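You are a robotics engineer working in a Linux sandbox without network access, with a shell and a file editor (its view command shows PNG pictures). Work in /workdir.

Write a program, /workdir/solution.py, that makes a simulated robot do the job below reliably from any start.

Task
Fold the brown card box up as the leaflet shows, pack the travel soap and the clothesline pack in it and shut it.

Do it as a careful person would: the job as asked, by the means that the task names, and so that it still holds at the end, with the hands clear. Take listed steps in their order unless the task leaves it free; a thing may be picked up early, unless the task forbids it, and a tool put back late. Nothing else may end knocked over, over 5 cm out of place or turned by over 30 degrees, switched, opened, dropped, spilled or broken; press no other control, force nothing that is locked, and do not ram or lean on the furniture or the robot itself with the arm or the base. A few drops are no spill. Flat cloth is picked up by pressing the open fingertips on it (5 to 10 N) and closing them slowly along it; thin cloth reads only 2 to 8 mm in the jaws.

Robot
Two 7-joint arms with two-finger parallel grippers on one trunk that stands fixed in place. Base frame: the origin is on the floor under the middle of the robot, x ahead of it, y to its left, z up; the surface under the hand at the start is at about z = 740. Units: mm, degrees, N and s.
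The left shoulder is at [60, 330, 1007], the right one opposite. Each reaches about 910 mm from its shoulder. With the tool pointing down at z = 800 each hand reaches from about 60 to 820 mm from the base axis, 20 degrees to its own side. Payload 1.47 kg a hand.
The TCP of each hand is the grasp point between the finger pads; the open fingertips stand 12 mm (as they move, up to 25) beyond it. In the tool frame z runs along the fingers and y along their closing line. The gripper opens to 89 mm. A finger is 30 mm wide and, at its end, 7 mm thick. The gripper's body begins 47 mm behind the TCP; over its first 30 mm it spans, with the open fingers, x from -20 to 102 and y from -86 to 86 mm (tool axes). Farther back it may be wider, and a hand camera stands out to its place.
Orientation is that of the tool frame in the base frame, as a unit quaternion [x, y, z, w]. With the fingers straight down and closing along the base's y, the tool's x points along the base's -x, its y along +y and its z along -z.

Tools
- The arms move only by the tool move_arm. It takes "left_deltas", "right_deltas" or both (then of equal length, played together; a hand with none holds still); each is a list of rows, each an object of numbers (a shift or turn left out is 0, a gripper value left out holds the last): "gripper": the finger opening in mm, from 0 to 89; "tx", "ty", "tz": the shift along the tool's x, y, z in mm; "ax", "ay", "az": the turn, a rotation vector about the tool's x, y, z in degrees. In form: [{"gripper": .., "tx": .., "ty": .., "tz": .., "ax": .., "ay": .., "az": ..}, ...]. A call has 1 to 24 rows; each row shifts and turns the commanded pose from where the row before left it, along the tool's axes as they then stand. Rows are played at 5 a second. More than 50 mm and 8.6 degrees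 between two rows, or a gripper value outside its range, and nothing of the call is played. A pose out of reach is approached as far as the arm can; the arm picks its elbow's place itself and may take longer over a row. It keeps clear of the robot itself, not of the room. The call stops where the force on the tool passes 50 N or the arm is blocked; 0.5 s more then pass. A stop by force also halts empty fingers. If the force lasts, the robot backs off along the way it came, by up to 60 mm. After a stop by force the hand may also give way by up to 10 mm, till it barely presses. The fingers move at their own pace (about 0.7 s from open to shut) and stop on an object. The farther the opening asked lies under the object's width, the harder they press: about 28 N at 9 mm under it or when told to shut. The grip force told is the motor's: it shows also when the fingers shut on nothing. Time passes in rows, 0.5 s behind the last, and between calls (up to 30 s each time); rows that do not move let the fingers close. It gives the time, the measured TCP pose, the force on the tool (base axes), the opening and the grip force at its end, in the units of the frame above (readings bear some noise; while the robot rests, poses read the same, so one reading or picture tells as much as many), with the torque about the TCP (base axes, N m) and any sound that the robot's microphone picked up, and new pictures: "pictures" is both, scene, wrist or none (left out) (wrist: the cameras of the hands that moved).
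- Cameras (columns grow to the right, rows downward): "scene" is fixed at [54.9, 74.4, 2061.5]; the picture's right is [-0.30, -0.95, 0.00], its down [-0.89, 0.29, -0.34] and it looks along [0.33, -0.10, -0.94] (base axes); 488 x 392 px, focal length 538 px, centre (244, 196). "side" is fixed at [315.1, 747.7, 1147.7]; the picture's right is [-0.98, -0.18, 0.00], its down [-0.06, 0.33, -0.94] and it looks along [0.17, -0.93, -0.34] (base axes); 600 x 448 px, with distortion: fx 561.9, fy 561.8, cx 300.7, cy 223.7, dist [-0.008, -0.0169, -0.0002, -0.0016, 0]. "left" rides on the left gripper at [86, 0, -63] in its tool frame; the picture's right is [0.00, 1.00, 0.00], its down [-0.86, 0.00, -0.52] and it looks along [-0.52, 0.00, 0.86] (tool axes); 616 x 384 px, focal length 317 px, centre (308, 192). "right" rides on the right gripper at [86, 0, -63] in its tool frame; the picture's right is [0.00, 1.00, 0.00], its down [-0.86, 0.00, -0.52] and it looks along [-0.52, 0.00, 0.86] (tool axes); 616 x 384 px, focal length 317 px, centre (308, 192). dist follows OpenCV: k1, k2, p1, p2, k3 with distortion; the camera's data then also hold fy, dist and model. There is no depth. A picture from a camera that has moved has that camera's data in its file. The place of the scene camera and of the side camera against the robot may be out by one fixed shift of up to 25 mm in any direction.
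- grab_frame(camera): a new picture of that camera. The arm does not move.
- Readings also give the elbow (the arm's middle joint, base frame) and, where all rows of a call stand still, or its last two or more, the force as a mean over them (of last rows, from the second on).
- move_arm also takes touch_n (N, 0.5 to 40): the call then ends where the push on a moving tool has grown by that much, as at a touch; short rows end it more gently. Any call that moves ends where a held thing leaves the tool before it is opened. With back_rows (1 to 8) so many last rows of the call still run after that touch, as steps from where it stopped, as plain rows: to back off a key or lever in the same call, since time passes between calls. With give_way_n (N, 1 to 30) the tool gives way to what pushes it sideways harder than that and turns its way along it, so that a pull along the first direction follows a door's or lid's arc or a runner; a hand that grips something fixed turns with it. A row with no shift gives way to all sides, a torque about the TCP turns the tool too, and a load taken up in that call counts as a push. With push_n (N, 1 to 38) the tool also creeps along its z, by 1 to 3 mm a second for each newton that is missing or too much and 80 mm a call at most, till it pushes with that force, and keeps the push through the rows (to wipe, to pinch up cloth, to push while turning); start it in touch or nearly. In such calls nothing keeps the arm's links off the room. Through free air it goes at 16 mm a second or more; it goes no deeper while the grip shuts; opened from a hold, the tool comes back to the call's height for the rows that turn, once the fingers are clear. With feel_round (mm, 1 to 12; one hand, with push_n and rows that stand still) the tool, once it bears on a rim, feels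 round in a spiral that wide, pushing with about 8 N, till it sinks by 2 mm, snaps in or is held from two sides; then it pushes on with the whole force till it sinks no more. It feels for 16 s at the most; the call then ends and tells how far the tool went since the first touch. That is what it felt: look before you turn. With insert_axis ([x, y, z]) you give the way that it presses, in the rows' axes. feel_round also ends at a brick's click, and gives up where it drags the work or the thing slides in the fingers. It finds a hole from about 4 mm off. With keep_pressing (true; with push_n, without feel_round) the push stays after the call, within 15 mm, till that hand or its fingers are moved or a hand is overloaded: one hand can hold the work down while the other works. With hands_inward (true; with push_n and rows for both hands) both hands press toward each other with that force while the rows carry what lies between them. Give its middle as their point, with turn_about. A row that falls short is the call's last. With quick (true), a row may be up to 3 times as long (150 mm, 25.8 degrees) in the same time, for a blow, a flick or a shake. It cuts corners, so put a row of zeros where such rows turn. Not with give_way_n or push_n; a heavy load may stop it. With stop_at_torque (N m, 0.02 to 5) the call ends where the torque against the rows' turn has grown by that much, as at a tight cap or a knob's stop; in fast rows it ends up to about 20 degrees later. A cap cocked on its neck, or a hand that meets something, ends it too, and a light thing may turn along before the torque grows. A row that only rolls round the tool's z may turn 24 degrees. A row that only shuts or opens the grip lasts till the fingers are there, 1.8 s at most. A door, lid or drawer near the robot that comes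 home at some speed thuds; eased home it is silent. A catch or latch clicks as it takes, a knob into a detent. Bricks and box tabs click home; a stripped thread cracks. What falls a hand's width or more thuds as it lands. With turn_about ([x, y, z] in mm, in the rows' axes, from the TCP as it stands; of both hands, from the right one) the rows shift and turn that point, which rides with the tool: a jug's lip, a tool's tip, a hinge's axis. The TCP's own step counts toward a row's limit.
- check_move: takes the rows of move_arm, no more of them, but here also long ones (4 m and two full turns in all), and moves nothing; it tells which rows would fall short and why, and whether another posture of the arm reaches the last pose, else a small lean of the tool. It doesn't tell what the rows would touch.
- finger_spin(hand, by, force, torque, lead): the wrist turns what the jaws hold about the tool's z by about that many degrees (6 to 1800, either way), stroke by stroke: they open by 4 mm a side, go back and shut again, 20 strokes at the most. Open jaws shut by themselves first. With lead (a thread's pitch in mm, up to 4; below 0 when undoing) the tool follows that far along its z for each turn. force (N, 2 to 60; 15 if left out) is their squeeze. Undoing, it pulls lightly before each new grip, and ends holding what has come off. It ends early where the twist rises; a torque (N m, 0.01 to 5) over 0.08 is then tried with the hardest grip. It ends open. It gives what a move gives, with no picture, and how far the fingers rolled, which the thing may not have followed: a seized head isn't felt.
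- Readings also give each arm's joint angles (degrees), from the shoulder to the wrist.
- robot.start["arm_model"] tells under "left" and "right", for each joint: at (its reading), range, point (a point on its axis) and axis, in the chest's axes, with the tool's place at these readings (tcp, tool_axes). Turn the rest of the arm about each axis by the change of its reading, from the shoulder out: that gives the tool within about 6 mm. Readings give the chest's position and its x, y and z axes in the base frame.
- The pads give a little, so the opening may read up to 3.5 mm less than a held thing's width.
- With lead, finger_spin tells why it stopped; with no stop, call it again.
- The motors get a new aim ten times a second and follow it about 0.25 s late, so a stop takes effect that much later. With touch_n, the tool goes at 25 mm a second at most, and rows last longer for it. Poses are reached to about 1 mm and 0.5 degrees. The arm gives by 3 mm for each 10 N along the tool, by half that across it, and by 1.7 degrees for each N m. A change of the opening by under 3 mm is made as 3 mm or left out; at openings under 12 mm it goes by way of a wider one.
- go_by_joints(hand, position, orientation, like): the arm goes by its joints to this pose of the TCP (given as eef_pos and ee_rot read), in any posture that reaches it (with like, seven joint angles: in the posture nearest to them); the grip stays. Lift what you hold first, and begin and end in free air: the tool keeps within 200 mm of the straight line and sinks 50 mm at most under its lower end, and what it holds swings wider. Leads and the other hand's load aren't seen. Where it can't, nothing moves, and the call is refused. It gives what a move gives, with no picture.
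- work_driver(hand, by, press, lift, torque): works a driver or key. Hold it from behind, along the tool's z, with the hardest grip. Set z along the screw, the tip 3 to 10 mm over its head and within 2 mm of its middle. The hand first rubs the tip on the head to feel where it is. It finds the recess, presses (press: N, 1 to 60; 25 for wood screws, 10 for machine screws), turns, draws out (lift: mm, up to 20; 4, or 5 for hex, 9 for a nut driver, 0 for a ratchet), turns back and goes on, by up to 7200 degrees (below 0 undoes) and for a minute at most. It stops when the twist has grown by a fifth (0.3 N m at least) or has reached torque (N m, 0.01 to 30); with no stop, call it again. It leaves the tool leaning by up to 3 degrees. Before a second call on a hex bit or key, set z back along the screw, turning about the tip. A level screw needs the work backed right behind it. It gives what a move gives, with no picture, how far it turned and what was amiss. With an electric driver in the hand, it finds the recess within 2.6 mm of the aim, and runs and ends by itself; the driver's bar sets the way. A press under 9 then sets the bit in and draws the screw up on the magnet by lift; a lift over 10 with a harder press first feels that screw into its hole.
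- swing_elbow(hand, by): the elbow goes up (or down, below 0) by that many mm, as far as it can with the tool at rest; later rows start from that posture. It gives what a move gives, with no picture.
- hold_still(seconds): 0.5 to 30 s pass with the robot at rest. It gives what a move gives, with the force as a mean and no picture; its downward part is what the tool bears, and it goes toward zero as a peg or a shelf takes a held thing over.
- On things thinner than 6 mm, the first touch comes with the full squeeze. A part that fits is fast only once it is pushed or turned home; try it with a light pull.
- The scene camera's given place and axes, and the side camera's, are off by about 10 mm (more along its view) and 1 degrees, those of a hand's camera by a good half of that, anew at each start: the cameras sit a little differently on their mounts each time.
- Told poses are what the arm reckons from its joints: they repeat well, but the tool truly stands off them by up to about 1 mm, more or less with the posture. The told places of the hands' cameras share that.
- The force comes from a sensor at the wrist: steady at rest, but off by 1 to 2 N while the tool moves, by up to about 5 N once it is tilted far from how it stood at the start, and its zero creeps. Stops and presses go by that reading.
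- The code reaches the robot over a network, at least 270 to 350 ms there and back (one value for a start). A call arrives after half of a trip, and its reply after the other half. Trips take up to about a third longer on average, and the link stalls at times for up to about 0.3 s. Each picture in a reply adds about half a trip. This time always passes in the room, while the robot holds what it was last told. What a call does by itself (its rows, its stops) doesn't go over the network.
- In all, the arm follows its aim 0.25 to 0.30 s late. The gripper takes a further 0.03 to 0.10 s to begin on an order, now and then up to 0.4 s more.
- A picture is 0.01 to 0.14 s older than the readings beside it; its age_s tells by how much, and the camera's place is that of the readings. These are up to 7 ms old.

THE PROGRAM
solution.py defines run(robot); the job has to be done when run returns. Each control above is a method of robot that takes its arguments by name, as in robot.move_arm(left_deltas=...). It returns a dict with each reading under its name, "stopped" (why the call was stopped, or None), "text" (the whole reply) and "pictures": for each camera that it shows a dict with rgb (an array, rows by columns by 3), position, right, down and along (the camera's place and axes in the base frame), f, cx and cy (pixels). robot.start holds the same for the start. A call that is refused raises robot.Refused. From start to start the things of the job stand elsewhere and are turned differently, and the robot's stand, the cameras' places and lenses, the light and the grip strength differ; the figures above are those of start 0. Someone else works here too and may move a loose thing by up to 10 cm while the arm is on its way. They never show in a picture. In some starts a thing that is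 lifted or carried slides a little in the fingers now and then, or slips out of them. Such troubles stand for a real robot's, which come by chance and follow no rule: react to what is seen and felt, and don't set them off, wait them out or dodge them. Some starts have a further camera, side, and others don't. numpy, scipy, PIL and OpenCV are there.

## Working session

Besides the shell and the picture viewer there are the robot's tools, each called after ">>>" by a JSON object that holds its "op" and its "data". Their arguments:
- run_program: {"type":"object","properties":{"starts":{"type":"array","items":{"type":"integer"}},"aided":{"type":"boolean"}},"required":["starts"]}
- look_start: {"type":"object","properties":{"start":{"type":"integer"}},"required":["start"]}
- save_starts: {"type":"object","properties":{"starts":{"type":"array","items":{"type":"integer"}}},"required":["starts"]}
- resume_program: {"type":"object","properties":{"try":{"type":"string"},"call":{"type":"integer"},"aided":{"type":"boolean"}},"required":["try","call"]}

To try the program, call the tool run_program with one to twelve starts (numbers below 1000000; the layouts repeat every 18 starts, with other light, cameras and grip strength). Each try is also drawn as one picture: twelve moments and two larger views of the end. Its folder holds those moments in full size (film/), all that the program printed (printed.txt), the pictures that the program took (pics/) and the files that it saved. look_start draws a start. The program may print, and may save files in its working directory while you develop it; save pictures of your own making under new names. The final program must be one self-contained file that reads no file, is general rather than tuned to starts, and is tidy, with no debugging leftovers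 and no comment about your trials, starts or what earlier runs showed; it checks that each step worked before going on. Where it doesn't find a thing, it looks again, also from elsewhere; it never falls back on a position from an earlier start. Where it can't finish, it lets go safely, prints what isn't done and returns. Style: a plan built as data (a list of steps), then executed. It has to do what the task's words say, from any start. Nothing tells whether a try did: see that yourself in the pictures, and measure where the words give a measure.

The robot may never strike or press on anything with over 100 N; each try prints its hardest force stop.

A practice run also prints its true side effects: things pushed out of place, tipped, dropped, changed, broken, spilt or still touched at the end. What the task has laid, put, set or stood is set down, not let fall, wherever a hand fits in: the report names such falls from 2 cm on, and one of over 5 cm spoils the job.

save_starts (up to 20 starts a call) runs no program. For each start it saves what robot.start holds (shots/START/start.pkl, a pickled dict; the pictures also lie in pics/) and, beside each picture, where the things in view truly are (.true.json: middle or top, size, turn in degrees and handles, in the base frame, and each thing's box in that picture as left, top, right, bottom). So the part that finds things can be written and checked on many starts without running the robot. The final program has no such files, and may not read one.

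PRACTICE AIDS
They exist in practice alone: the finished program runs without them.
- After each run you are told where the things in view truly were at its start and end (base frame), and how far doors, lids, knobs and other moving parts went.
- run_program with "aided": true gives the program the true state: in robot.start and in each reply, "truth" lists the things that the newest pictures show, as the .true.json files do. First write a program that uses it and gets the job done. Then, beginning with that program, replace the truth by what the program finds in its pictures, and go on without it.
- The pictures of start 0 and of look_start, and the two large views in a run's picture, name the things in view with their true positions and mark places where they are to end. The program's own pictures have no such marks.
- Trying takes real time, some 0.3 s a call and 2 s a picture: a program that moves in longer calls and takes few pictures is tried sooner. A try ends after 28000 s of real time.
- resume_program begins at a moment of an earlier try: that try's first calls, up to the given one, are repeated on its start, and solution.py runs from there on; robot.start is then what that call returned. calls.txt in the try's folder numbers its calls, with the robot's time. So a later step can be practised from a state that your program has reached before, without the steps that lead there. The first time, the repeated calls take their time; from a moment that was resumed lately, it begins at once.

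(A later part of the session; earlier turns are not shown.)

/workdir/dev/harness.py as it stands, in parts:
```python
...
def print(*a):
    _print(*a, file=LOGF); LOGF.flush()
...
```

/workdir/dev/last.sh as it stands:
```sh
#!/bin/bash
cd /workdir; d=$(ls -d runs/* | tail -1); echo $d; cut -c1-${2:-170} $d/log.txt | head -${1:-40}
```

```bash
cd /workdir; dev/last.sh 60 185 | tail -n +8
```

```text
arc 57 r=62.6 N=7.9 T=2.2 l at [   0.8 -176.7   52.5] d [ 2.6  4.6 -1.3] F [-0.7 -6.2  5.4] R=88 L=88 rf=87 lf=85 F=-0 T=42 I=17 box 508,-147,176
## front prised call 17 t 294.7 real 56 qL [ 56.  31. -29. 114.  22.  40.   9.] qR [  6.  18.   9. 134.  38.  25.  75.]
rest 24.698656208049908 l at [   0.3 -225.1    3.9] d [-0.3  1.1  0.1] F [ 0.6 -0.1  0.6] R=88 L=88 rf=87 lf=85 F=-0 T=16 I=2 box 508,-147,176
rise l at [ -0.6 -51.4  92.5] d [ 0.6  0.3 -0.1] F [ 0.9 -0.5  2.4] R=87 L=86 rf=90 lf=90 F=90 T=38 I=10 box 508,-147,176
## front up call 20 t 305.2 real 77 qL [ 63.  35. -28.  91.  18.  59.  26.] qR [  6.  18.   9. 134.  38.  26.  75.]
  w=50.0 g=0.9 l at [ -0.3 -77.2 105. ] d [ 0.9 -0.  -2.5] F [-0.3 -0.   3.9] R=88 L=87 rf=90 lf=92 F=90 T=50 I=14 box 508,-147,176
  w=57.3 g=0.3 l at [  0.1 -74.4  88.2] d [ 0.6  0.3 -1.7] F [ 0.8 -0.3  3.7] R=88 L=87 rf=90 lf=93 F=90 T=69 I=16 box 508,-147,176
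  w=54.5 g=0.5 l at [ -0.2 -70.3  73.8] d [ 0.9  0.3 -2.2] F [ 0.5 -0.4  3.8] R=89 L=89 rf=90 lf=93 F=90 T=88 I=15 box 508,-147,176
  w=46.8 g=1.4 l at [ -0.2 -67.3  62.6] d [ 0.9 -1.2 -3.5] F [0.3 1.1 5.1] R=90 L=90 rf=90 lf=91 F=90 T=98 I=24 box 508,-147,176
  w=41.6 g=1.0 l at [  0.2 -68.5  50.9] d [ 0.4 -1.5 -2.8] F [0.2 1.2 4.2] R=90 L=90 rf=90 lf=91 F=90 T=98 I=42 box 508,-147,176
  w=36.4 g=1.1 l at [ -0.1 -70.6  44.8] d [ 0.6 -1.1 -2.5] F [0.1 1.3 3.5] R=90 L=90 rf=90 lf=90 F=90 T=98 I=48 box 508,-147,176
## rolled call 26 t 313.9 real 92 qL [ 62.  42. -24.  92.  21.  51.  25.] qR [  6.  18.   9. 134.  38.  25.  75.]
  w=30.4 g=1.7 l at [ -0.5 -72.6  42.7] d [ 0.5 -0.4 -1.9] F [1.1 0.1 4.1] R=90 L=90 rf=90 lf=90 F=90 T=98 I=55 box 508,-147,176
  w=27.6 g=0.1 l at [ -0.5 -76.8  42.5] d [ 0.5  0.8 -0.5] F [0.3 0.9 1.9] R=90 L=90 rf=90 lf=90 F=89 T=94 I=65 box 508,-147,176
  w=22.0 g=9.9 l at [  0.2 -77.5  42.6] d [-0.2 -1.5  1.5] F [-2.1  5.4 -3.9] R=89 L=90 rf=90 lf=90 F=89 T=89 I=75 box 508,-147,176
  w=15.5 g=6.8 l at [  0.4 -80.6  43.7] d [-0.4 -0.9  3.3] F [-1.7  4.9 -5.6] R=89 L=90 rf=90 lf=90 F=89 T=74 I=98 box 508,-147,176
  w=10.4 g=7.9 l at [  1.3 -83.6  44.3] d [-1.3  0.1  4.6] F [-1.3  4.  -6.6] R=89 L=90 rf=90 lf=90 F=90 T=69 I=109 box 507,-146,176
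  w=9.2 g=15.6 l at [  1.4 -84.3  44.5] d [-1.4 -1.7  4.2] F [-2.4  6.7 -7.1] R=89 L=90 rf=90 lf=90 F=90 T=70 I=110 box 507,-146,176
  w=9.2 g=14.9 l at [  1.4 -84.4  44.5] d [-1.4 -1.6 -0.8] F [3.4 2.7 2.2] R=89 L=90 rf=90 lf=90 F=90 T=71 I=109 box 507,-146,176
  w=9.2 g=15.4 l at [  1.4 -84.3  44.5] d [-1.4 -1.7 -5.8] F [ 8.  -0.1 11.1] R=89 L=90 rf=90 lf=90 F=90 T=71 I=109 box 507,-146,176
open l at [  1.5 -84.2  44.5] d [-1.5 -1.8 -5.8] F [-0.   0.3  0. ] R=89 L=90 rf=90 lf=90 F=90 T=75 I=104 box 507,-146,176
  w=29.5 g=0.1 l at [ -0.7 -85.9 139.4] d [ 0.7 -0.1 -0.7] F [0.3 0.  0.5] R=89 L=90 rf=90 lf=90 F=90 T=76 I=103 box 507,-146,176
up l at [ -0.7 -85.9 139.4] d [ 0.7 -0.1 -0.7] F [0.3 0.  0.5] R=89 L=90 rf=90 lf=90 F=90 T=76 I=103 box 507,-146,176
```

```bash
cd /workdir
python3 - <<'EOF'
import pickle, numpy as np, cv2, json, glob
best=[]
for s in range(18):
    st=pickle.load(open(f'shots/{s}/start.pkl','rb'))
    for cam,p in st['pictures'].items():
        f=glob.glob(f'shots/{s}/pics/*{cam}.true.json')
        if not f: continue
        for t in json.load(open(f[0]))['things']:
            if 'leaflet' in t['name']:
                b=t['box']; best.append(((b[2]-b[0])*(b[3]-b[1]),s,cam,b))
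best.sort(reverse=True); print(best[:8])
EOF
ls runs/00[2-8]*/pics | head -60
```

```text
[(99944, 10, 'right', [213, 136, 616, 384]), (49950, 10, 'side', [323, 14, 548, 236]), (37856, 10, 'left', [0, 215, 224, 384]), (31622, 10, 'scene', [285, 0, 448, 194])]
runs/002_start12/pics:
000_left.json
000_left.png
000_right.json
000_right.png
000_scene.json
000_scene.png
000_side.json
000_side.png

runs/003_start10/pics:
000_left.json
000_left.png
000_right.json
000_right.png
000_scene.json
000_scene.png
000_side.json
000_side.png
002_right.json
002_right.png
004_right.json
004_right.png
007_right.json
007_right.png
010_right.json
010_right.png
012_right.json
012_right.png
014_right.json
014_right.png
017_right.json
017_right.png

runs/004_start1/pics:
000_left.json
000_left.png
000_right.json
000_right.png
000_scene.json
000_scene.png
000_side.json
000_side.png
003_right.json
003_right.png
006_right.json
006_right.png
008_right.json
008_right.png
011_right.json
011_right.png
013_right.json
013_right.png
015_right.json
015_right.png
018_right.json
018_right.png
020_right.json
020_right.png
028_right.json
```

```bash
cd /workdir && wc -l dev/*.py && cat dev/motion.py
```

```text
   27 dev/e1.py
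   31 dev/e2.py
   37 dev/e3.py
   27 dev/e4.py
   28 dev/e5.py
   29 dev/e6.py
   29 dev/e7.py
   34 dev/e8.py
   26 dev/fitc.py
  259 dev/fold.py
   49 dev/harness.py
   28 dev/layouts.py
   68 dev/lib0.py
  146 dev/lib1.py
  285 dev/motion.py
   13 dev/rect.py
   25 dev/t1.py
   18 dev/t2.py
    7 dev/t3.py
 1166 total
import cv2
import numpy as np
from scipy.spatial.transform import Rotation

# ---------------------------------------------------------------- geometry


def vec(*a):
    return np.array(a, float)


def unit(v):
    return np.asarray(v, float) / np.linalg.norm(v)


def sin(deg):
    return np.sin(np.radians(deg))


def cos(deg):
    return np.cos(np.radians(deg))


def atan(y, x):
    return np.degrees(np.arctan2(y, x))


def wrap(deg, period=360):
    return (deg + period / 2) % period - period / 2


def turn(rotvec):
    return Rotation.from_rotvec(rotvec, degrees=True).as_matrix()


def rotvec(R):
    return Rotation.from_matrix(R).as_rotvec(degrees=True)


X, Y, Z = np.eye(3)


def aim(fingers, camera):
    """Tool axes with the fingers along one direction and the camera towards another."""
    z = unit(fingers)
    x = unit(camera - z * (camera @ z))
    return np.column_stack([x, np.cross(z, x), z])


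def lean(towards, deg):
    """Direction of fingers that point down from a hand leaning towards a side."""
    return -towards * sin(deg) - Z * cos(deg)


class Frame:
    """A place on the table: origin and turn about the vertical."""

    def __init__(self, origin, yaw):
        self.origin, self.yaw, self.axes = np.array(origin, float), float(yaw), turn(Z * yaw)

    def world(self, p):
        return self.origin + np.asarray(p, float) @ self.axes.T

    def local(self, p):
        return (np.asarray(p, float) - self.origin) @ self.axes


class Failed(Exception):
    """A step did not work."""


class Slipped(Failed):
    """What was between the fingers has left them."""


# ---------------------------------------------------------------- the arms

FINGER_WIDTH, TIP_THICK, TIP_LENGTH, FINGER_THICK = 30.0, 7.0, 10.5, 13.0
CAMERA_AT, CAMERA_ALONG = vec(86, 0, -63), vec(-0.518, 0, 0.855)
ROWS_A_CALL = 24


def fingertips(opening=0.0):
    """The point between the fingertips in the tool frame; the linkage moves it as the jaws open."""
    return vec(0, 0, np.sqrt(55 ** 2 - (opening / 2 - 9) ** 2) - 29.9)


class Chain:
    """Kinematics of one arm."""

    def __init__(self, start, side):
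        model = start["arm_model"][side]
        origin, axes = np.array(start["chest position"]), np.array(start["chest axes"]).T
        self.zero = np.array(model["at"])
        self.points = np.array(model["point"]) @ axes.T + origin
        self.axes = np.array([unit(a) for a in model["axis"]]) @ axes.T
        self.tcp = axes @ model["tcp"] + origin
        self.tool = turn(rotvec(axes @ np.array(model["tool_axes"]).T))

    def forward(self, q):
        R, t, points, axes = np.eye(3), np.zeros(3), [], []
        for point, axis, step in zip(self.points, self.axes, turn(self.axes * (q - self.zero)[:, None])):
            points.append(R @ point + t)
            axes.append(R @ axis)
            t, R = t + R @ (point - step @ point), R @ step
        return R @ self.tcp + t, R @ self.tool, np.array(points), np.array(axes)

    def inverse(self, p, R, q, steps=8):
        """Joints near q for a pose, drawn towards an upright elbow; the last joint may run past its stop."""
        q = np.array(q, float)
        for _ in range(steps):
            at, tool, points, axes = self.forward(q)
            J = np.vstack([np.cross(axes, at - points).T / 300, axes.T])
            back = J.T @ np.linalg.inv(J @ J.T + 1e-3 * np.eye(6))
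            dq = back @ np.r_[(p - at) / 300, np.radians(rotvec(R @ tool.T))]
            dq -= (np.eye(7) - back @ J) @ (np.radians(q) * vec(0, 0, 0.3, 0, 0.1, 0, 0))
            q += np.degrees(dq * min(1, 0.4 / max(np.abs(dq).max(), 1e-9)))
        return q


class Arm:
    """One arm. Places are those of a point on the tool, in a frame on the table."""

    def __init__(self, rig, side):
        self.rig, self.side, self.sign = rig, side, 1 if side == "left" else -1
        self.chain = Chain(rig.start, side)
        self.frame, self.point = Frame((0, 0, 0), 0), fingertips()
        self.zero, self.preload = np.zeros(3), np.zeros(3)
        self.sync()

    def read(self, name):
        return np.array(self.rig.state[f"{self.side}_{name}"])

    def pose(self):
        return self.read("eef_pos"), Rotation.from_quat(self.read("ee_rot")).as_matrix()

    def sync(self):
        self.p, self.R = self.pose()

    def use(self, frame, point=None):
        self.frame, self.point = frame, fingertips() if point is None else point

    def at(self):
        p, R = self.pose()
        return self.frame.local(p + R @ self.point)

    def aimed(self):
        return self.frame.local(self.p + self.R @ self.point)

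    def axes(self):
        return self.frame.axes.T @ self.R

    def tare(self):
        self.zero = self.read("wrist_force")

    def force(self):
        """The force on the tool since the last tare."""
        return (self.read("wrist_force") - self.zero) @ self.frame.axes

    def rows(self, place, axes, grip, step, fast_turn=8.0):
        """Rows from the commanded pose to the next one; the wrist rolls the way its stop allows."""
        R0, p0 = self.R, self.p + self.R @ self.point
        R1, p1 = R0 if axes is None else self.frame.axes @ axes, self.frame.world(place)
        normal = np.cross(R0[:, 2], R1[:, 2])
        swing = normal * atan(np.linalg.norm(normal), R0[:, 2] @ R1[:, 2]) / max(np.linalg.norm(normal), 1e-9)
        rest = (turn(swing) @ R0).T @ R1
        roll = atan(rest[1, 0], rest[0, 0])

        def pose(part):
            R = turn(swing * part) @ R0 @ turn(Z * roll * part)
            return p0 + (p1 - p0) * part - R @ self.point, R

        if abs(roll) > 30:
            q = self.read("joint angles")
            for part in np.linspace(0, 1, 7)[1:]:
                q = self.chain.inverse(*pose(part), q)
            if abs(q[6]) > 180:
                roll += 360 * np.sign(q[6]) * self.sign
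        count = int(np.ceil(max(np.linalg.norm(p1 - p0) / step, np.hypot(np.linalg.norm(swing), roll) / fast_turn, 1)))
        rows = []
        for i in range(1, count + 1):
            p, R = pose(i / count)
            values = np.r_[self.R.T @ (p - self.p), rotvec(self.R.T @ R)]
            rows.append(dict(zip(("tx", "ty", "tz", "ax", "ay", "az"), map(float, values))))
            if grip is not None:
                rows[-1]["gripper"] = float(grip)
            self.p, self.R = p, R
        return rows

    def play(self, rows, **options):
        """Plays rows; tells whether a touch that was asked for ended them."""
        for i in range(0, len(rows), ROWS_A_CALL):
            reply = self.rig.do("move_arm", **{f"{self.side}_deltas": rows[i:i + ROWS_A_CALL]}, **options)
            if reply["stopped"] or "out of reach" in reply["text"]:
                short = np.linalg.norm(self.pose()[0] - self.p)
                self.sync()
                if reply["stopped"] and "as was asked" in reply["stopped"]:
                    return True
                if reply["stopped"] and "left the tool" in reply["stopped"]:
                    raise Slipped(f"the {self.side} hand lost its hold")
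                if reply["stopped"] or short > 6:
                    raise Failed(f"the {self.side} arm fell short: {reply['stopped'] or 'out of reach'}")
        return False

    def follow(self, way, step=40.0, grip=None, **options):
        """Goes through a list of (place, tool axes or None) or (place, tool axes or None, opening)."""
        return self.play([row for place, axes, *opening in way
                          for row in self.rows(place, axes, opening[0] if opening else grip, step)], **options)

    def go(self, place, axes=None, **options):
        return self.follow([(place, axes)], **options)

    def shift(self, by, **options):
        return self.go(self.aimed() + by, **options)

    def grip(self, opening):
        self.play([{"gripper": float(opening)}])

    def travel(self, place, axes, height, grip=None):
        """Goes up to a clear height, across, and down to a place."""
        self.sync()
        here, over = self.aimed(), vec(place[0], place[1], max(height, place[2]))
        if here[2] < height - 5:
            self.go(vec(here[0], here[1], height))
        self.go(over, axes, grip=grip)
        self.sync()
        self.go(place, axes)

    def settle(self, place, tries=2, within=0.8, only=(1, 1, 1)):
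        """Corrects the command till the tool, loaded or not, stands at a place."""
        for _ in range(tries):
            miss = (place - self.at()) * only
            if np.linalg.norm(miss) < within:
                break
            self.shift(miss * min(1, 10 / np.linalg.norm(miss)), step=4)

    def give(self, force):
        """How far a fingertip gives way to a force; a push towards the shoulder also lowers it."""
        out = unit((self.at() - self.frame.local(self.chain.points[0])) * (1, 1, 0))
        return 0.52 * force + 0.12 * out * (force @ out) + 0.3 * (out * force[2] + Z * (force @ out))

    def bear(self, force, by=0.0):
        """Moves a fingertip that is in touch, and sets the force on it."""
        self.shift(by - self.give(force - self.force()), step=5)

    def press(self, newtons, shift=(0, 0, 0), rows=5):
        """Presses straight down, and goes on pressing while the other hand works."""
        step = dict(zip(("tx", "ty", "tz"), map(float, self.R.T @ self.frame.axes @ shift / rows)))
        self.play([step] * rows + [{}] * 2, push_n=float(newtons), keep_pressing=True,
                  insert_axis=[float(v) for v in -self.R[2]])
        self.preload = self.preload + shift
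        self.sync()

    def ease(self):
        """Takes a press back the way it was built up, so that nothing is dragged."""
        self.sync()
        free = self.aimed() - self.preload + Z * self.force()[2] * 0.65
        self.follow([(free, None), (free + Z * 15, None)], step=6)
        self.preload = np.zeros(3)
        self.sync()


class Rig:
    """The robot, its latest readings and the sounds heard."""

    def __init__(self, robot):
        self.robot, self.start, self.state = robot, robot.start, robot.start
        self.left, self.right = Arm(self, "left"), Arm(self, "right")

    def do(self, call, **arguments):
        reply = getattr(self.robot, call)(**arguments)
        if "left_eef_pos" in reply:
            self.state = reply
        return reply

    def together(self, left_way, right_way):
        """Both hands go through their lists of (place, tool axes) in step, one row to each."""
        both = [[arm.rows(place, axes, None, np.inf)[0] for place, axes in way]
                for arm, way in ((self.left, left_way), (self.right, right_way))]
        for i in range(0, len(left_way), ROWS_A_CALL):
            reply = self.do("move_arm", left_deltas=both[0][i:i + ROWS_A_CALL], right_deltas=both[1][i:i + ROWS_A_CALL])
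            if reply["stopped"]:
                self.left.sync()
                self.right.sync()
                raise Failed(f"the arms were stopped: {reply['stopped']}")
```

```bash
cd /workdir && cat dev/fold.py dev/harness.py dev/t1.py dev/t3.py dev/build.sh dev/last.sh
```

```text
# ---------------------------------------------------------------- the box
# Box frame: origin on the table under the middle of the floor, y towards the lid, z up.

CARD = 3.0
HALF_X, HALF_Y, WALL = 81.5, 86.5, 58.0
EAR_Y = 83.3
SPRING = 19.0       # degrees that a crease springs back
HOLD = 34.0         # newtons with which one hand holds the box down


def drag(rig, box, goal, spots, height=130):
    """Both hands press on the card and slide it over the table from one place to another."""
    hands = list(zip((rig.left, rig.right), spots, (-Y, Y)))
    for arm, spot, camera in hands:
        arm.use(box)
        arm.travel(vec(*spot, 14), aim(-Z, camera), height, grip=0)
        arm.tare()
    shift, yaw = box.local(goal.origin), wrap(goal.yaw - box.yaw)
    count = int(np.ceil(max(np.linalg.norm(shift) / 8, abs(yaw) / 2, 1)))
    moves = [(0, 6), (0, 1), (0, -4), (0, -4)] + [(i / count, -4) for i in range(count + 1)] + [(1, -4), (1, 0), (1, 5), (1, 20)]
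    rig.together(*[[(turn(Z * yaw * part) @ vec(*spot, z) + shift * part, turn(Z * yaw * part) @ aim(-Z, camera))
                    for part, z in moves[:-3]] for _, spot, camera in hands])
    log('dragged', rig.left); log('dragged', rig.right)
    rig.together(*[[(turn(Z * yaw * part) @ vec(*spot, z) + shift * part, turn(Z * yaw * part) @ aim(-Z, camera))
                    for part, z in moves[-3:]] for _, spot, camera in hands])
    for arm, _, _ in hands:
        arm.shift(Z * (height - 20))


def hold_down(arm, box, spot, side, tilt=20, camera=None, height=130):
    """Sets the shut fingers on the box's floor, the hand leaning to one side, and presses."""
    axes = aim(lean(side, tilt), side if camera is None else camera)
    corner = X * np.sign(-axes[2, 0]) * 12
    arm.use(box, fingertips() + corner)
    arm.travel(vec(*spot, 14), axes, height, grip=0)
    arm.tare()
    arm.go(vec(*spot, 0), step=4)
    arm.press(14)
    brace(arm, np.zeros(3))


def brace(arm, against):
    """Presses with the full force, and sideways against a push that is to come."""
    for _ in range(3):
        force = arm.force()
        miss = against + force * (1, 1, 0)
        if force[2] > HOLD - 6 and np.linalg.norm(miss) < 3:
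            return
        arm.press(HOLD, (0.45 * miss - arm.give(Z * (HOLD - force[2]))) * (1, 1, 0))
        log('brace', arm)
    if arm.force()[2] < HOLD / 2:
        raise Failed("the box is not held down")


def let_go(arm, height=130):
    arm.ease()
    log('let go', arm)
    arm.go(arm.aimed() * (1, 1, 0) + Z * height)


class Crease:
    """A level crease, and the panels beyond it as they turn up."""

    def __init__(self, at, out, lengths):
        self.at, self.out, self.lengths = vec(*at, CARD / 2), out, np.atleast_1d(lengths)

    def ray(self, angle):
        return self.out * cos(angle) + Z * sin(angle)

    def edge(self, angles, short=0.0):
        """The last panel's edge, or a place short of it, with the creases at these angles."""
        totals = np.cumsum(angles)
        return self.at + sum(n * self.ray(a) for n, a in zip(self.lengths, totals)) - short * self.ray(totals[-1])

    def back(self, angles, short):
        """A place on the last panel's outer face."""
        return self.edge(angles, short) + CARD / 2 * self.ray(np.sum(angles) - 90)


def flank(out, camera, thick=TIP_THICK):
    """The lower edge of the shut fingers' flank that faces the box."""
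    return fingertips() + Y * np.sign(-out @ aim(-Z, camera)[:, 1]) * thick


def between(shapes, step):
    """Crease angles in small steps through a list of shapes."""
    shapes = np.array(shapes, float).reshape(len(shapes), -1)
    return [a + (b - a) * part for a, b in zip(shapes, shapes[1:])
            for part in np.linspace(0, 1, int(np.ceil(np.abs(b - a).sum() / step)) + 1)[1:]]


def sprung(angles):
    """The angles at which creases come to rest after they have been bent so far."""
    return np.maximum(0.57 * (np.asarray(angles, float) - 13.5), 0)


def stroke(arm, crease, camera, push, upto):
    """Pushes a finger's flank against a flat panel's edge and takes the edge up by friction.

    Gives the last angle at which the edge was felt."""
    out, edge = crease.out, crease.edge([0])
    foot = edge * (1, 1, 0)
    arm.follow([(foot + out * 16 + Z * max(arm.aimed()[2], 8), aim(lean(out, -3), camera)), (foot + out * 12 + Z * 8, None)], step=20)
    arm.tare()
    arm.bear(Z * 5, foot + out * 10 - arm.at())
    for _ in range(4):
        if abs(arm.force()[2] - 5) < 2.5:
            break
        arm.bear(Z * 5)
    arm.bear(Z * 6 + out * 6, out * ((foot - arm.at()) @ out))
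    for _ in range(5):
        if np.linalg.norm(arm.force() - Z * 4 - out * push) < 2.5:
            break
        arm.bear(Z * 4 + out * push)
    slack, felt = arm.at() - edge, 0.0
    for _ in range(15):
        chord, force = arm.at() - slack - crease.at, arm.force()
        angle, radius = atan(chord[2], chord @ out), np.hypot(chord[2], chord @ out)
        log(f'arc {angle:.0f} r={radius:.1f} N={force @ crease.ray(angle):.1f} T={-force @ crease.ray(angle + 90):.1f}', arm)
        if force @ out < 1.5:
            break
        felt = angle
        if angle > upto - 6:
            break
        ahead = min(angle + 6 + angle / 3, upto)
        lift = max(-force @ crease.ray(angle + 90), 0)
        arm.bear(push * crease.ray(ahead) - lift * crease.ray(ahead + 90), radius * (crease.ray(ahead) - crease.ray(angle)))
    return felt


def prise(arm, crease, camera, push=13.0):
    """Bends a flat panel up till its edge stays clear of the table, and sets the finger down before it."""
    clear = (crease.edge([0]) + crease.out * 16) * (1, 1, 0)
    arm.use(arm.frame, flank(crease.out, camera))
    arm.travel(clear + Z * 25, aim(-Z, camera), 110, grip=0)
    for _ in range(4):
        felt = stroke(arm, crease, camera, push, 57)
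        if felt > 40:
            arm.follow([(clear + Z * arm.aimed()[2], aim(-Z, camera)), (clear + Z * 4, None)], step=20)
            return sprung(felt)
    raise Failed("a panel could not be lifted off the table")


def scoop(arm, crease, steps):
    """The fingertip's way for taking a raised edge on with the thick of the finger: (shape, force) for each step."""
    below = crease.out * (FINGER_THICK - TIP_THICK) - Z * (crease.edge(steps[0][0])[2] - 4)
    return [crease.edge(shape) + below - arm.give(crease.out * force) for shape, force in steps]


def fold_panel(arm, crease, camera, slide, over, seconds):
    """Folds a flat panel so far over that it springs back to stand upright."""
    rest = prise(arm, crease, camera)
    way = scoop(arm, crease, [([rest], 6), ([rest + 10], 6), ([47], 5), ([60], 4)])
    way += [crease.back([a], np.interp(a, [75, 125], [18, 7])) + slide * (a > 80) for a in np.linspace(75, over, 8)]
    arm.follow([(place, None) for place in way], step=8)
    arm.settle(way[-1], tries=1)
    log('over', arm)
    arm.rig.do("hold_still", seconds=seconds)
    way = [crease.back([a], 7) + slide for a in np.linspace(over, 90, 7)[1:]]
    arm.follow([(place, None) for place in way + [way[-1] + crease.out * 24]], step=9)
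    log('back', arm)


def fold_side(rig, box, sx):
    brace(rig.left, X * sx * 5)
    rig.right.use(box)
    fold_panel(rig.right, Crease((sx * HALF_X, -22), X * sx, WALL), Y, Y * 67, 148, 20)


def fold_ear(arm, box, sx, sy, over=157, seconds=5):
    hinge = vec(sx * HALF_X, sy * EAR_Y, 0)

    def place(angle, gap=0.0):
        along, normal = vec(-sx * sin(angle), sy * cos(angle), 0), vec(sx * cos(angle), sy * sin(angle), 0)
        corner = vec(sx * FINGER_THICK * np.clip((90 - angle) / 12, -1, 1), sy * FINGER_WIDTH / 2 * np.clip(angle / 12, 0, 1), 0)
        reach = np.interp(angle, [0, 12, 78, 102, 130], [38, 34, 50, 32, 44])
        return hinge + along * reach + normal * (CARD / 2 + gap) + corner + Z * np.interp(angle, [70, 110], [20, 10])

    arm.use(box)
    arm.travel(place(0, 38), aim(lean(Y * sy, 12), Y * sy), 90, grip=0)
    arm.tare()
    arm.follow([(place(a), None) for a in np.linspace(0, over, 16)], step=8)
    log('ear', arm)
    arm.rig.do("hold_still", seconds=seconds)
    arm.follow([(place(a) * (1, 1, 0) + Z * 10, None) for a in np.linspace(over, 65, 10)[1:]], step=12)
    arm.go(arm.aimed() * (1, 1, 0) + Z * 90)
    log('ear off', arm)


def seat_ear(arm, box, sx, sy):
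    """Presses a folded ear down on the floor, which draws its side upright."""
    arm.use(box)
    arm.travel(vec(sx * 52, sy * (EAR_Y + 2), 85), aim(-Z, Y * sy), 90, grip=0)
    arm.tare()
    arm.go(vec(sx * 48, sy * (EAR_Y + 2), 55), step=5)
    log('seat', arm)
    arm.go(vec(sx * 52, sy * (EAR_Y + 2), 90), step=6)
    log('seat off', arm)


FRONT = (57.9, 6.8, 56.8)


def straddle(arm, shape, reach, tilt, gap, push):
    """Waypoint of jaws that lean outwards across the front wall.

    One fingertip bears on the inner wall, so far beyond its crease; the other stands off the front wall by the gap."""
    crease, axes = Crease((0, -HALF_Y), -Y, FRONT), aim(lean(-Y, tilt), -X)
    across, slope = Y * cos(tilt) + Z * sin(tilt), sum(shape)
    pad = crease.back(shape, FRONT[2] - reach) - across * np.interp(slope - tilt, [170, 190], [TIP_THICK, 0])
    opening = max((pad[1] + HALF_Y + CARD / 2 + gap) / cos(tilt), 0) * (shape[0] >= 90)
    middle = pad - across * opening / 2 - arm.give(crease.ray(slope - 90) * push)
    return middle - axes @ fingertips(opening), axes, opening


def insist(arm, way, **options):
    """Follows waypoints one by one, also where card that the jaws brush past counts as lost."""
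    for point in way:
        for _ in range(4):
            try:
                arm.follow([point], **options)
                break
            except Slipped:
                pass
        log(f'  w={arm.read("width")} g={arm.read("grasp_force")}', arm)


def roll_front(rig, box):
    arm, camera = rig.left, -X
    crease = Crease((0, -HALF_Y), -Y, FRONT)
    brace(rig.right, -Y * 5)
    arm.use(box)
    rest = prise(arm, Crease((0, -HALF_Y - FRONT[0]), -Y, sum(FRONT[1:])), camera, 9)
    mark(rig, 'front prised'); log(f'rest {rest}', arm)
    way = scoop(arm, crease, [((0, 0, rest), 2), ((4, 10, 32), 4), ((14, 13, 38), 4), ((35, 13, 40), 3)])
    way += [crease.back((55, 12, 40), 18) - Y * 3, crease.back((72, 12, 40), 16), crease.back((90, 14, 40), 14)]
    arm.follow([(place, None) for place in way], step=8)
    log('rise', arm)
    arm.use(box, np.zeros(3))
    place, axes, opening = straddle(arm, (90, 14, 40), 42, 0, 14, 0)
    here = arm.aimed()
    arm.follow([(here + (place - here) * part, axes, opening * part) for part in np.linspace(0.25, 1, 7)])
    mark(rig, 'front up')
    insist(arm, [straddle(arm, shape, reach, 0, gap, 3) for shape, reach, gap in (
        ((90, 25, 45), 41, 14), ((90, 35, 55), 41, 14), ((90, 45, 65), 42, 8), ((90, 55, 72), 45, 2), ((90, 65, 75), 49, 1), ((90, 70, 78), 51, 0))], step=6)
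    mark(rig, 'rolled')
    insist(arm, [(vec(0, -HALF_Y - CARD / 2 + w / 2, z + fingertips(w)[2]), None, w) for w, z in ((30, 16), (24, 17), (18, 19), (13, 22), (9, 24), (4, 24))], step=6)
    rig.do('grab_frame', camera='right')
    insist(arm, [(arm.aimed() - Z * 5, None), (arm.aimed() - Z * 10, None)], step=3)
    arm.grip(30)
    log(f'open', arm)
    insist(arm, [(arm.aimed() + Z * 100, None)], step=10)
    log(f'up', arm)


def park(arm, box, place, camera):
    arm.use(box)
    arm.travel(vec(*place), aim(-Z, camera), place[2])

import pickle, time
T0 = time.time()
np.set_printoptions(precision=1, suppress=True, linewidth=220)
TRUTH = {}
SHORT = {'right side': 'R', 'left side': 'L', 'right back ear': 'rb', 'left back ear': 'lb', 'right front ear': 'rf', 'left front ear': 'lf',
         'front wall': 'F', 'wall top': 'T', 'inner wall': 'I', 'back wall': 'B', 'lid': 'D', 'right lid wing': 'rw', 'left lid wing': 'lw', 'lid flap': 'fl'}
WATCH = []
FRESH = set()
def take_truth(r):
    t = r.get('truth')
    if t:
        if isinstance(t, dict): t = t.get('things', t)
        FRESH.clear()
        for x in t:
            n = x['name'].replace('brown card box ', ''); n = SHORT.get(n, n); TRUTH[n] = x; FRESH.add(n)
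_do = Rig.do
NCALL = [0]
def do(self, call, **a):
    r = _do(self, call, **a); take_truth(r); NCALL[0] += 1
    for ln in r['text'].split('\n'):
        if not any(ln.startswith(k) for k in ('time_s', 'left_', 'right_', 'chest', 'taken', 'pictures', 'right joints', 'left joints')) and 'as was asked' not in ln:
            print('   >>', ln[:200])
    return r
Rig.do = do
def true_box():
    b = TRUTH['brown card box']; c = vec(*b['centre'][:2], 740)
    ps = [(vec(*TRUTH[n]['pivot'][:2]) - c[:2], a) for n, a in (('R', 0), ('L', 180), ('F', -90), ('B', 90)) if n in FRESH]
    return Frame(c, b['yaw'])
def angles():
    b = TRUTH.get('brown card box')
    if not b: return ''
    return ' '.join(f"{n}{'=' if n in FRESH else '~'}{TRUTH[n]['now']:.0f}" for n in WATCH if n in TRUTH) + f" box {b['centre'][0]:.0f},{b['centre'][1]:.0f},{b['yaw']:.0f}" + (f" tilt {b['tilt']}" if b['tilt'] else '')
def log(tag, arm=None):
    if arm is None: print(tag, angles())
    else: print(tag, arm.side[0], 'at', arm.at(), 'd', arm.aimed() - arm.at(), 'F', arm.force(), angles())
def watch(*n): WATCH[:] = n
def begin(robot):
    if 'arm_model' not in robot.start: robot.start.update(MODEL)
    take_truth(robot.start)
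    return Rig(robot)
def mark(rig, tag):
    print('##', tag, 'call', NCALL[0], 't', rig.state['time_s'], 'real', round(time.time()-T0), 'qL', rig.left.read('joint angles').round(), 'qR', rig.right.read('joint angles').round())
MODEL = {'arm_model': {'left': {'at': [27.33, -6.13, 2.08, 111.83, 0.2, 74.25, -150.71], 'range': [[-175.0, 175.0], [-116.0, 118.0], [-175.0, 175.0], [-3.0, 181.0], [-175.0, 175.0], [-95.0, 178.0], [-175.0, 175.0]], 'point': [[60.0, 330.0, 0.0], [60.0, 330.0, 0.0], [32.2, 344.4, 291.3], [77.7, 318.7, 296.9], [383.2, 146.6, 278.8], [383.2, 146.6, 278.8], [449.6, 109.4, 181.9]], 'axis': [[0.0, 0.0, -1.0], [0.4591, 0.8884, 0.0], [0.0948, -0.049, -0.9943], [0.4909, 0.8712, 0.0039], [-0.8392, 0.4717, 0.2707], [0.4901, 0.8717, 0.0005], [-0.0008, -0.0001, 1.0]], 'slides': [False, False, False, False, False, False, False], 'tcp': [449.7, 109.4, 32.1], 'tool_axes': [[-1.0, 0.001, -0.0008], [0.001, 1.0, 0.0001], [0.0008, 0.0001, -1.0]]}, 'right': {'at': [81.63, -27.59, -49.72, 124.11, -21.36, 75.61, -139.17], 'range': [[-175.0, 175.0], [-116.0, 118.0], [-175.0, 175.0], [-3.0, 181.0], [-175.0, 175.0], [-95.0, 178.0], [-175.0, 175.0]], 'point': [[60.0, -330.0, 0.0], [60.0, -330.0, 0.0], [40.2, -464.3, 259.7], [84.2, -440.3, 275.4], [367.0, -232.7, 260.0], [367.0, -232.7, 260.0], [424.4, -182.9, 162.9]], 'axis': [[0.0, 0.0, 1.0], [-0.9893, 0.1456, 0.0], [-0.0674, -0.4583, 0.8863], [-0.5411, 0.7631, 0.3534], [0.7319, 0.6343, -0.2491], [-0.6548, 0.7558, 0.0007], [-0.0009, 0.0001, -1.0]], 'slides': [False, False, False, False, False, False, False], 'tcp': [424.2, -182.9, 13.1], 'tool_axes': [[-1.0, -0.0013, 0.0009], [-0.0013, 1.0, 0.0001], [-0.0009, 0.0001, -1.0]]}}, 'chest position': [-0.1, -0.1, 1007.2], 'chest axes': [[1.0, -0.0004, 0.0], [0.0004, 1.0, 0.0],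 [0.0, 0.0, 1.0]]}

_print = print
def print(*a):
    _print(*a, file=LOGF); LOGF.flush()
LOGF = open('log.txt', 'w')
def run(robot):
    rig = begin(robot); L, R = rig.left, rig.right
    box = true_box(); tray = TRUTH['blue goods tray']['centre']
    goal = Frame((np.clip(490, tray[0] - 10, tray[0] + 55), min(-150, tray[1] - 320), 740), 180)
    print('goal', goal.origin)
    drag(rig, box, goal, [(0, -175), (0, 170)])
    park(R, goal, (60, 250, 200), Y)
    rig.do('grab_frame', camera='scene'); log('after drag'); box = true_box()
    hold_down(L, box, (0, -30), -Y, 25)
    watch('R', 'L')
    fold_side(rig, box, 1); mark(rig, 'side1')
    fold_side(rig, true_box(), -1); mark(rig, 'side2')
    watch('R', 'L', 'rb', 'lb', 'rf', 'lf')
    fold_ear(R, true_box(), -1, 1)
    fold_ear(R, true_box(), 1, 1)
    let_go(L)
    park(L, box, (0, -160, 150), -Y)
    rig.do('grab_frame', camera='scene')
    hold_down(R, true_box(), (0, 40), Y)
    fold_ear(L, true_box(), -1, -1)
    fold_ear(L, true_box(), 1, -1)
    seat_ear(L, true_box(), 1, -1)
    seat_ear(L, true_box(), -1, -1); mark(rig, 'ears')
    watch('R', 'L', 'rf', 'lf', 'F', 'T', 'I')
    roll_front(rig, true_box())
def run(robot):
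    rig = begin(robot); L, R = rig.left, rig.right
    rig.do('grab_frame', camera='scene'); rig.do('grab_frame', camera='left')
    box = true_box()
    R.use(box, fingertips() + X*12*np.sign(-R.R[2,0]))
    watch('R', 'L', 'rf', 'lf', 'F', 'T', 'I')
    roll_front(rig, box)
#!/bin/bash
cd /workdir; cat dev/motion.py $( [ -f dev/vision.py ] && echo dev/vision.py ) dev/fold.py dev/harness.py "$@" > solution.py; python3 -m py_compile solution.py
#!/bin/bash
cd /workdir; d=$(ls -d runs/* | tail -1); echo $d; cut -c1-${2:-170} $d/log.txt | head -${1:-40}
```

```bash
cd /workdir && ls shots/10/pics runs/003_start10/pics runs/027_start16 runs/027_start16/film view | head -120; tail -40 runs/027_start16/log.txt | cut -c1-200
```

```text
runs/003_start10/pics:
000_left.json
000_left.png
000_right.json
000_right.png
000_scene.json
000_scene.png
000_side.json
000_side.png
002_right.json
002_right.png
004_right.json
004_right.png
007_right.json
007_right.png
010_right.json
010_right.png
012_right.json
012_right.png
014_right.json
014_right.png
017_right.json
017_right.png

runs/027_start16:
calls.txt
film
film.png
log.txt
pics
printed.txt
solution.py

runs/027_start16/film:
00_267s.png
01_267s.png
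02_270s.png
03_270s.png
04_284s.png
05_284s.png
06_300s.png
07_300s.png
08_317s.png
09_317s.png
10_332s.png
11_332s.png

shots/10/pics:
000_left.json
000_left.png
000_left.true.json
000_right.json
000_right.png
000_right.true.json
000_scene.json
000_scene.png
000_scene.true.json
000_side.json
000_side.png
000_side.true.json

view:
a.png
b.png
scenes0.png
scenes1.png
brace r at [ 0.7 39.8  3.5] d [0. 0. 0.] F [ 0.6  3.  32.6] R=88 L=88 rf=87 lf=85 F=0 T=-0 I=0 box 508,-147,176
arc 0 r=63.6 N=7.5 T=-5.2 l at [   0.5 -206.     0.1] d [ 1.2  6.9 -0.2] F [ 1.3 -7.5  5.2] R=88 L=88 rf=87 lf=85 F=0 T=-0 I=0 box 508,-147,176
arc 6 r=63.2 N=7.5 T=-0.1 l at [   0.6 -205.3    6.6] d [0.7 7.8 2. ] F [ 0.5 -7.5  0.9] R=88 L=88 rf=87 lf=85 F=2 T=2 I=2 box 508,-147,176
arc 13 r=63.4 N=9.0 T=0.6 l at [   0.5 -204.2   14.6] d [1.4 8.7 2.1] F [-0.1 -8.9  1.5] R=88 L=88 rf=87 lf=85 F=2 T=5 I=5 box 508,-147,176
arc 23 r=63.4 N=9.5 T=1.6 l at [   0.7 -200.6   25.4] d [1.6 8.2 1.3] F [ 0.5 -9.4  2.3] R=88 L=88 rf=87 lf=85 F=2 T=11 I=10 box 508,-147,176
arc 37 r=63.6 N=8.6 T=2.7 l at [   0.6 -193.4   38.1] d [2.5 7.8 0.5] F [-0.8 -8.5  3. ] R=88 L=88 rf=87 lf=85 F=2 T=20 I=16 box 508,-147,176
arc 57 r=62.6 N=7.9 T=2.2 l at [   0.8 -176.7   52.5] d [ 2.6  4.6 -1.3] F [-0.7 -6.2  5.4] R=88 L=88 rf=87 lf=85 F=-0 T=42 I=17 box 508,-147,176
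## front prised call 17 t 294.7 real 56 qL [ 56.  31. -29. 114.  22.  40.   9.] qR [  6.  18.   9. 134.  38.  25.  75.]
rest 24.698656208049908 l at [   0.3 -225.1    3.9] d [-0.3  1.1  0.1] F [ 0.6 -0.1  0.6] R=88 L=88 rf=87 lf=85 F=-0 T=16 I=2 box 508,-147,176
rise l at [ -0.6 -51.4  92.5] d [ 0.6  0.3 -0.1] F [ 0.9 -0.5  2.4] R=87 L=86 rf=90 lf=90 F=90 T=38 I=10 box 508,-147,176
## front up call 20 t 305.2 real 77 qL [ 63.  35. -28.  91.  18.  59.  26.] qR [  6.  18.   9. 134.  38.  26.  75.]
  w=50.0 g=0.9 l at [ -0.3 -77.2 105. ] d [ 0.9 -0.  -2.5] F [-0.3 -0.   3.9] R=88 L=87 rf=90 lf=92 F=90 T=50 I=14 box 508,-147,176
  w=57.3 g=0.3 l at [  0.1 -74.4  88.2] d [ 0.6  0.3 -1.7] F [ 0.8 -0.3  3.7] R=88 L=87 rf=90 lf=93 F=90 T=69 I=16 box 508,-147,176
  w=54.5 g=0.5 l at [ -0.2 -70.3  73.8] d [ 0.9  0.3 -2.2] F [ 0.5 -0.4  3.8] R=89 L=89 rf=90 lf=93 F=90 T=88 I=15 box 508,-147,176
  w=46.8 g=1.4 l at [ -0.2 -67.3  62.6] d [ 0.9 -1.2 -3.5] F [0.3 1.1 5.1] R=90 L=90 rf=90 lf=91 F=90 T=98 I=24 box 508,-147,176
  w=41.6 g=1.0 l at [  0.2 -68.5  50.9] d [ 0.4 -1.5 -2.8] F [0.2 1.2 4.2] R=90 L=90 rf=90 lf=91 F=90 T=98 I=42 box 508,-147,176
  w=36.4 g=1.1 l at [ -0.1 -70.6  44.8] d [ 0.6 -1.1 -2.5] F [0.1 1.3 3.5] R=90 L=90 rf=90 lf=90 F=90 T=98 I=48 box 508,-147,176
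## rolled call 26 t 313.9 real 92 qL [ 62.  42. -24.  92.  21.  51.  25.] qR [  6.  18.   9. 134.  38.  25.  75.]
  w=30.4 g=1.7 l at [ -0.5 -72.6  42.7] d [ 0.5 -0.4 -1.9] F [1.1 0.1 4.1] R=90 L=90 rf=90 lf=90 F=90 T=98 I=55 box 508,-147,176
  w=27.6 g=0.1 l at [ -0.5 -76.8  42.5] d [ 0.5  0.8 -0.5] F [0.3 0.9 1.9] R=90 L=90 rf=90 lf=90 F=89 T=94 I=65 box 508,-147,176
  w=22.0 g=9.9 l at [  0.2 -77.5  42.6] d [-0.2 -1.5  1.5] F [-2.1  5.4 -3.9] R=89 L=90 rf=90 lf=90 F=89 T=89 I=75 box 508,-147,176
  w=15.5 g=6.8 l at [  0.4 -80.6  43.7] d [-0.4 -0.9  3.3] F [-1.7  4.9 -5.6] R=89 L=90 rf=90 lf=90 F=89 T=74 I=98 box 508,-147,176
  w=10.4 g=7.9 l at [  1.3 -83.6  44.3] d [-1.3  0.1  4.6] F [-1.3  4.  -6.6] R=89 L=90 rf=90 lf=90 F=90 T=69 I=109 box 507,-146,176
  w=9.2 g=15.6 l at [  1.4 -84.3  44.5] d [-1.4 -1.7  4.2] F [-2.4  6.7 -7.1] R=89 L=90 rf=90 lf=90 F=90 T=70 I=110 box 507,-146,176
  w=9.2 g=14.9 l at [  1.4 -84.4  44.5] d [-1.4 -1.6 -0.8] F [3.4 2.7 2.2] R=89 L=90 rf=90 lf=90 F=90 T=71 I=109 box 507,-146,176
  w=9.2 g=15.4 l at [  1.4 -84.3  44.5] d [-1.4 -1.7 -5.8] F [ 8.  -0.1 11.1] R=89 L=90 rf=90 lf=90 F=90 T=71 I=109 box 507,-146,176
open l at [  1.5 -84.2  44.5] d [-1.5 -1.8 -5.8] F [-0.   0.3  0. ] R=89 L=90 rf=90 lf=90 F=90 T=75 I=104 box 507,-146,176
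  w=29.5 g=0.1 l at [ -0.7 -85.9 139.4] d [ 0.7 -0.1 -0.7] F [0.3 0.  0.5] R=89 L=90 rf=90 lf=90 F=90 T=76 I=103 box 507,-146,176
up l at [ -0.7 -85.9 139.4] d [ 0.7 -0.1 -0.7] F [0.3 0.  0.5] R=89 L=90 rf=90 lf=90 F=90 T=76 I=103 box 507,-146,176
```

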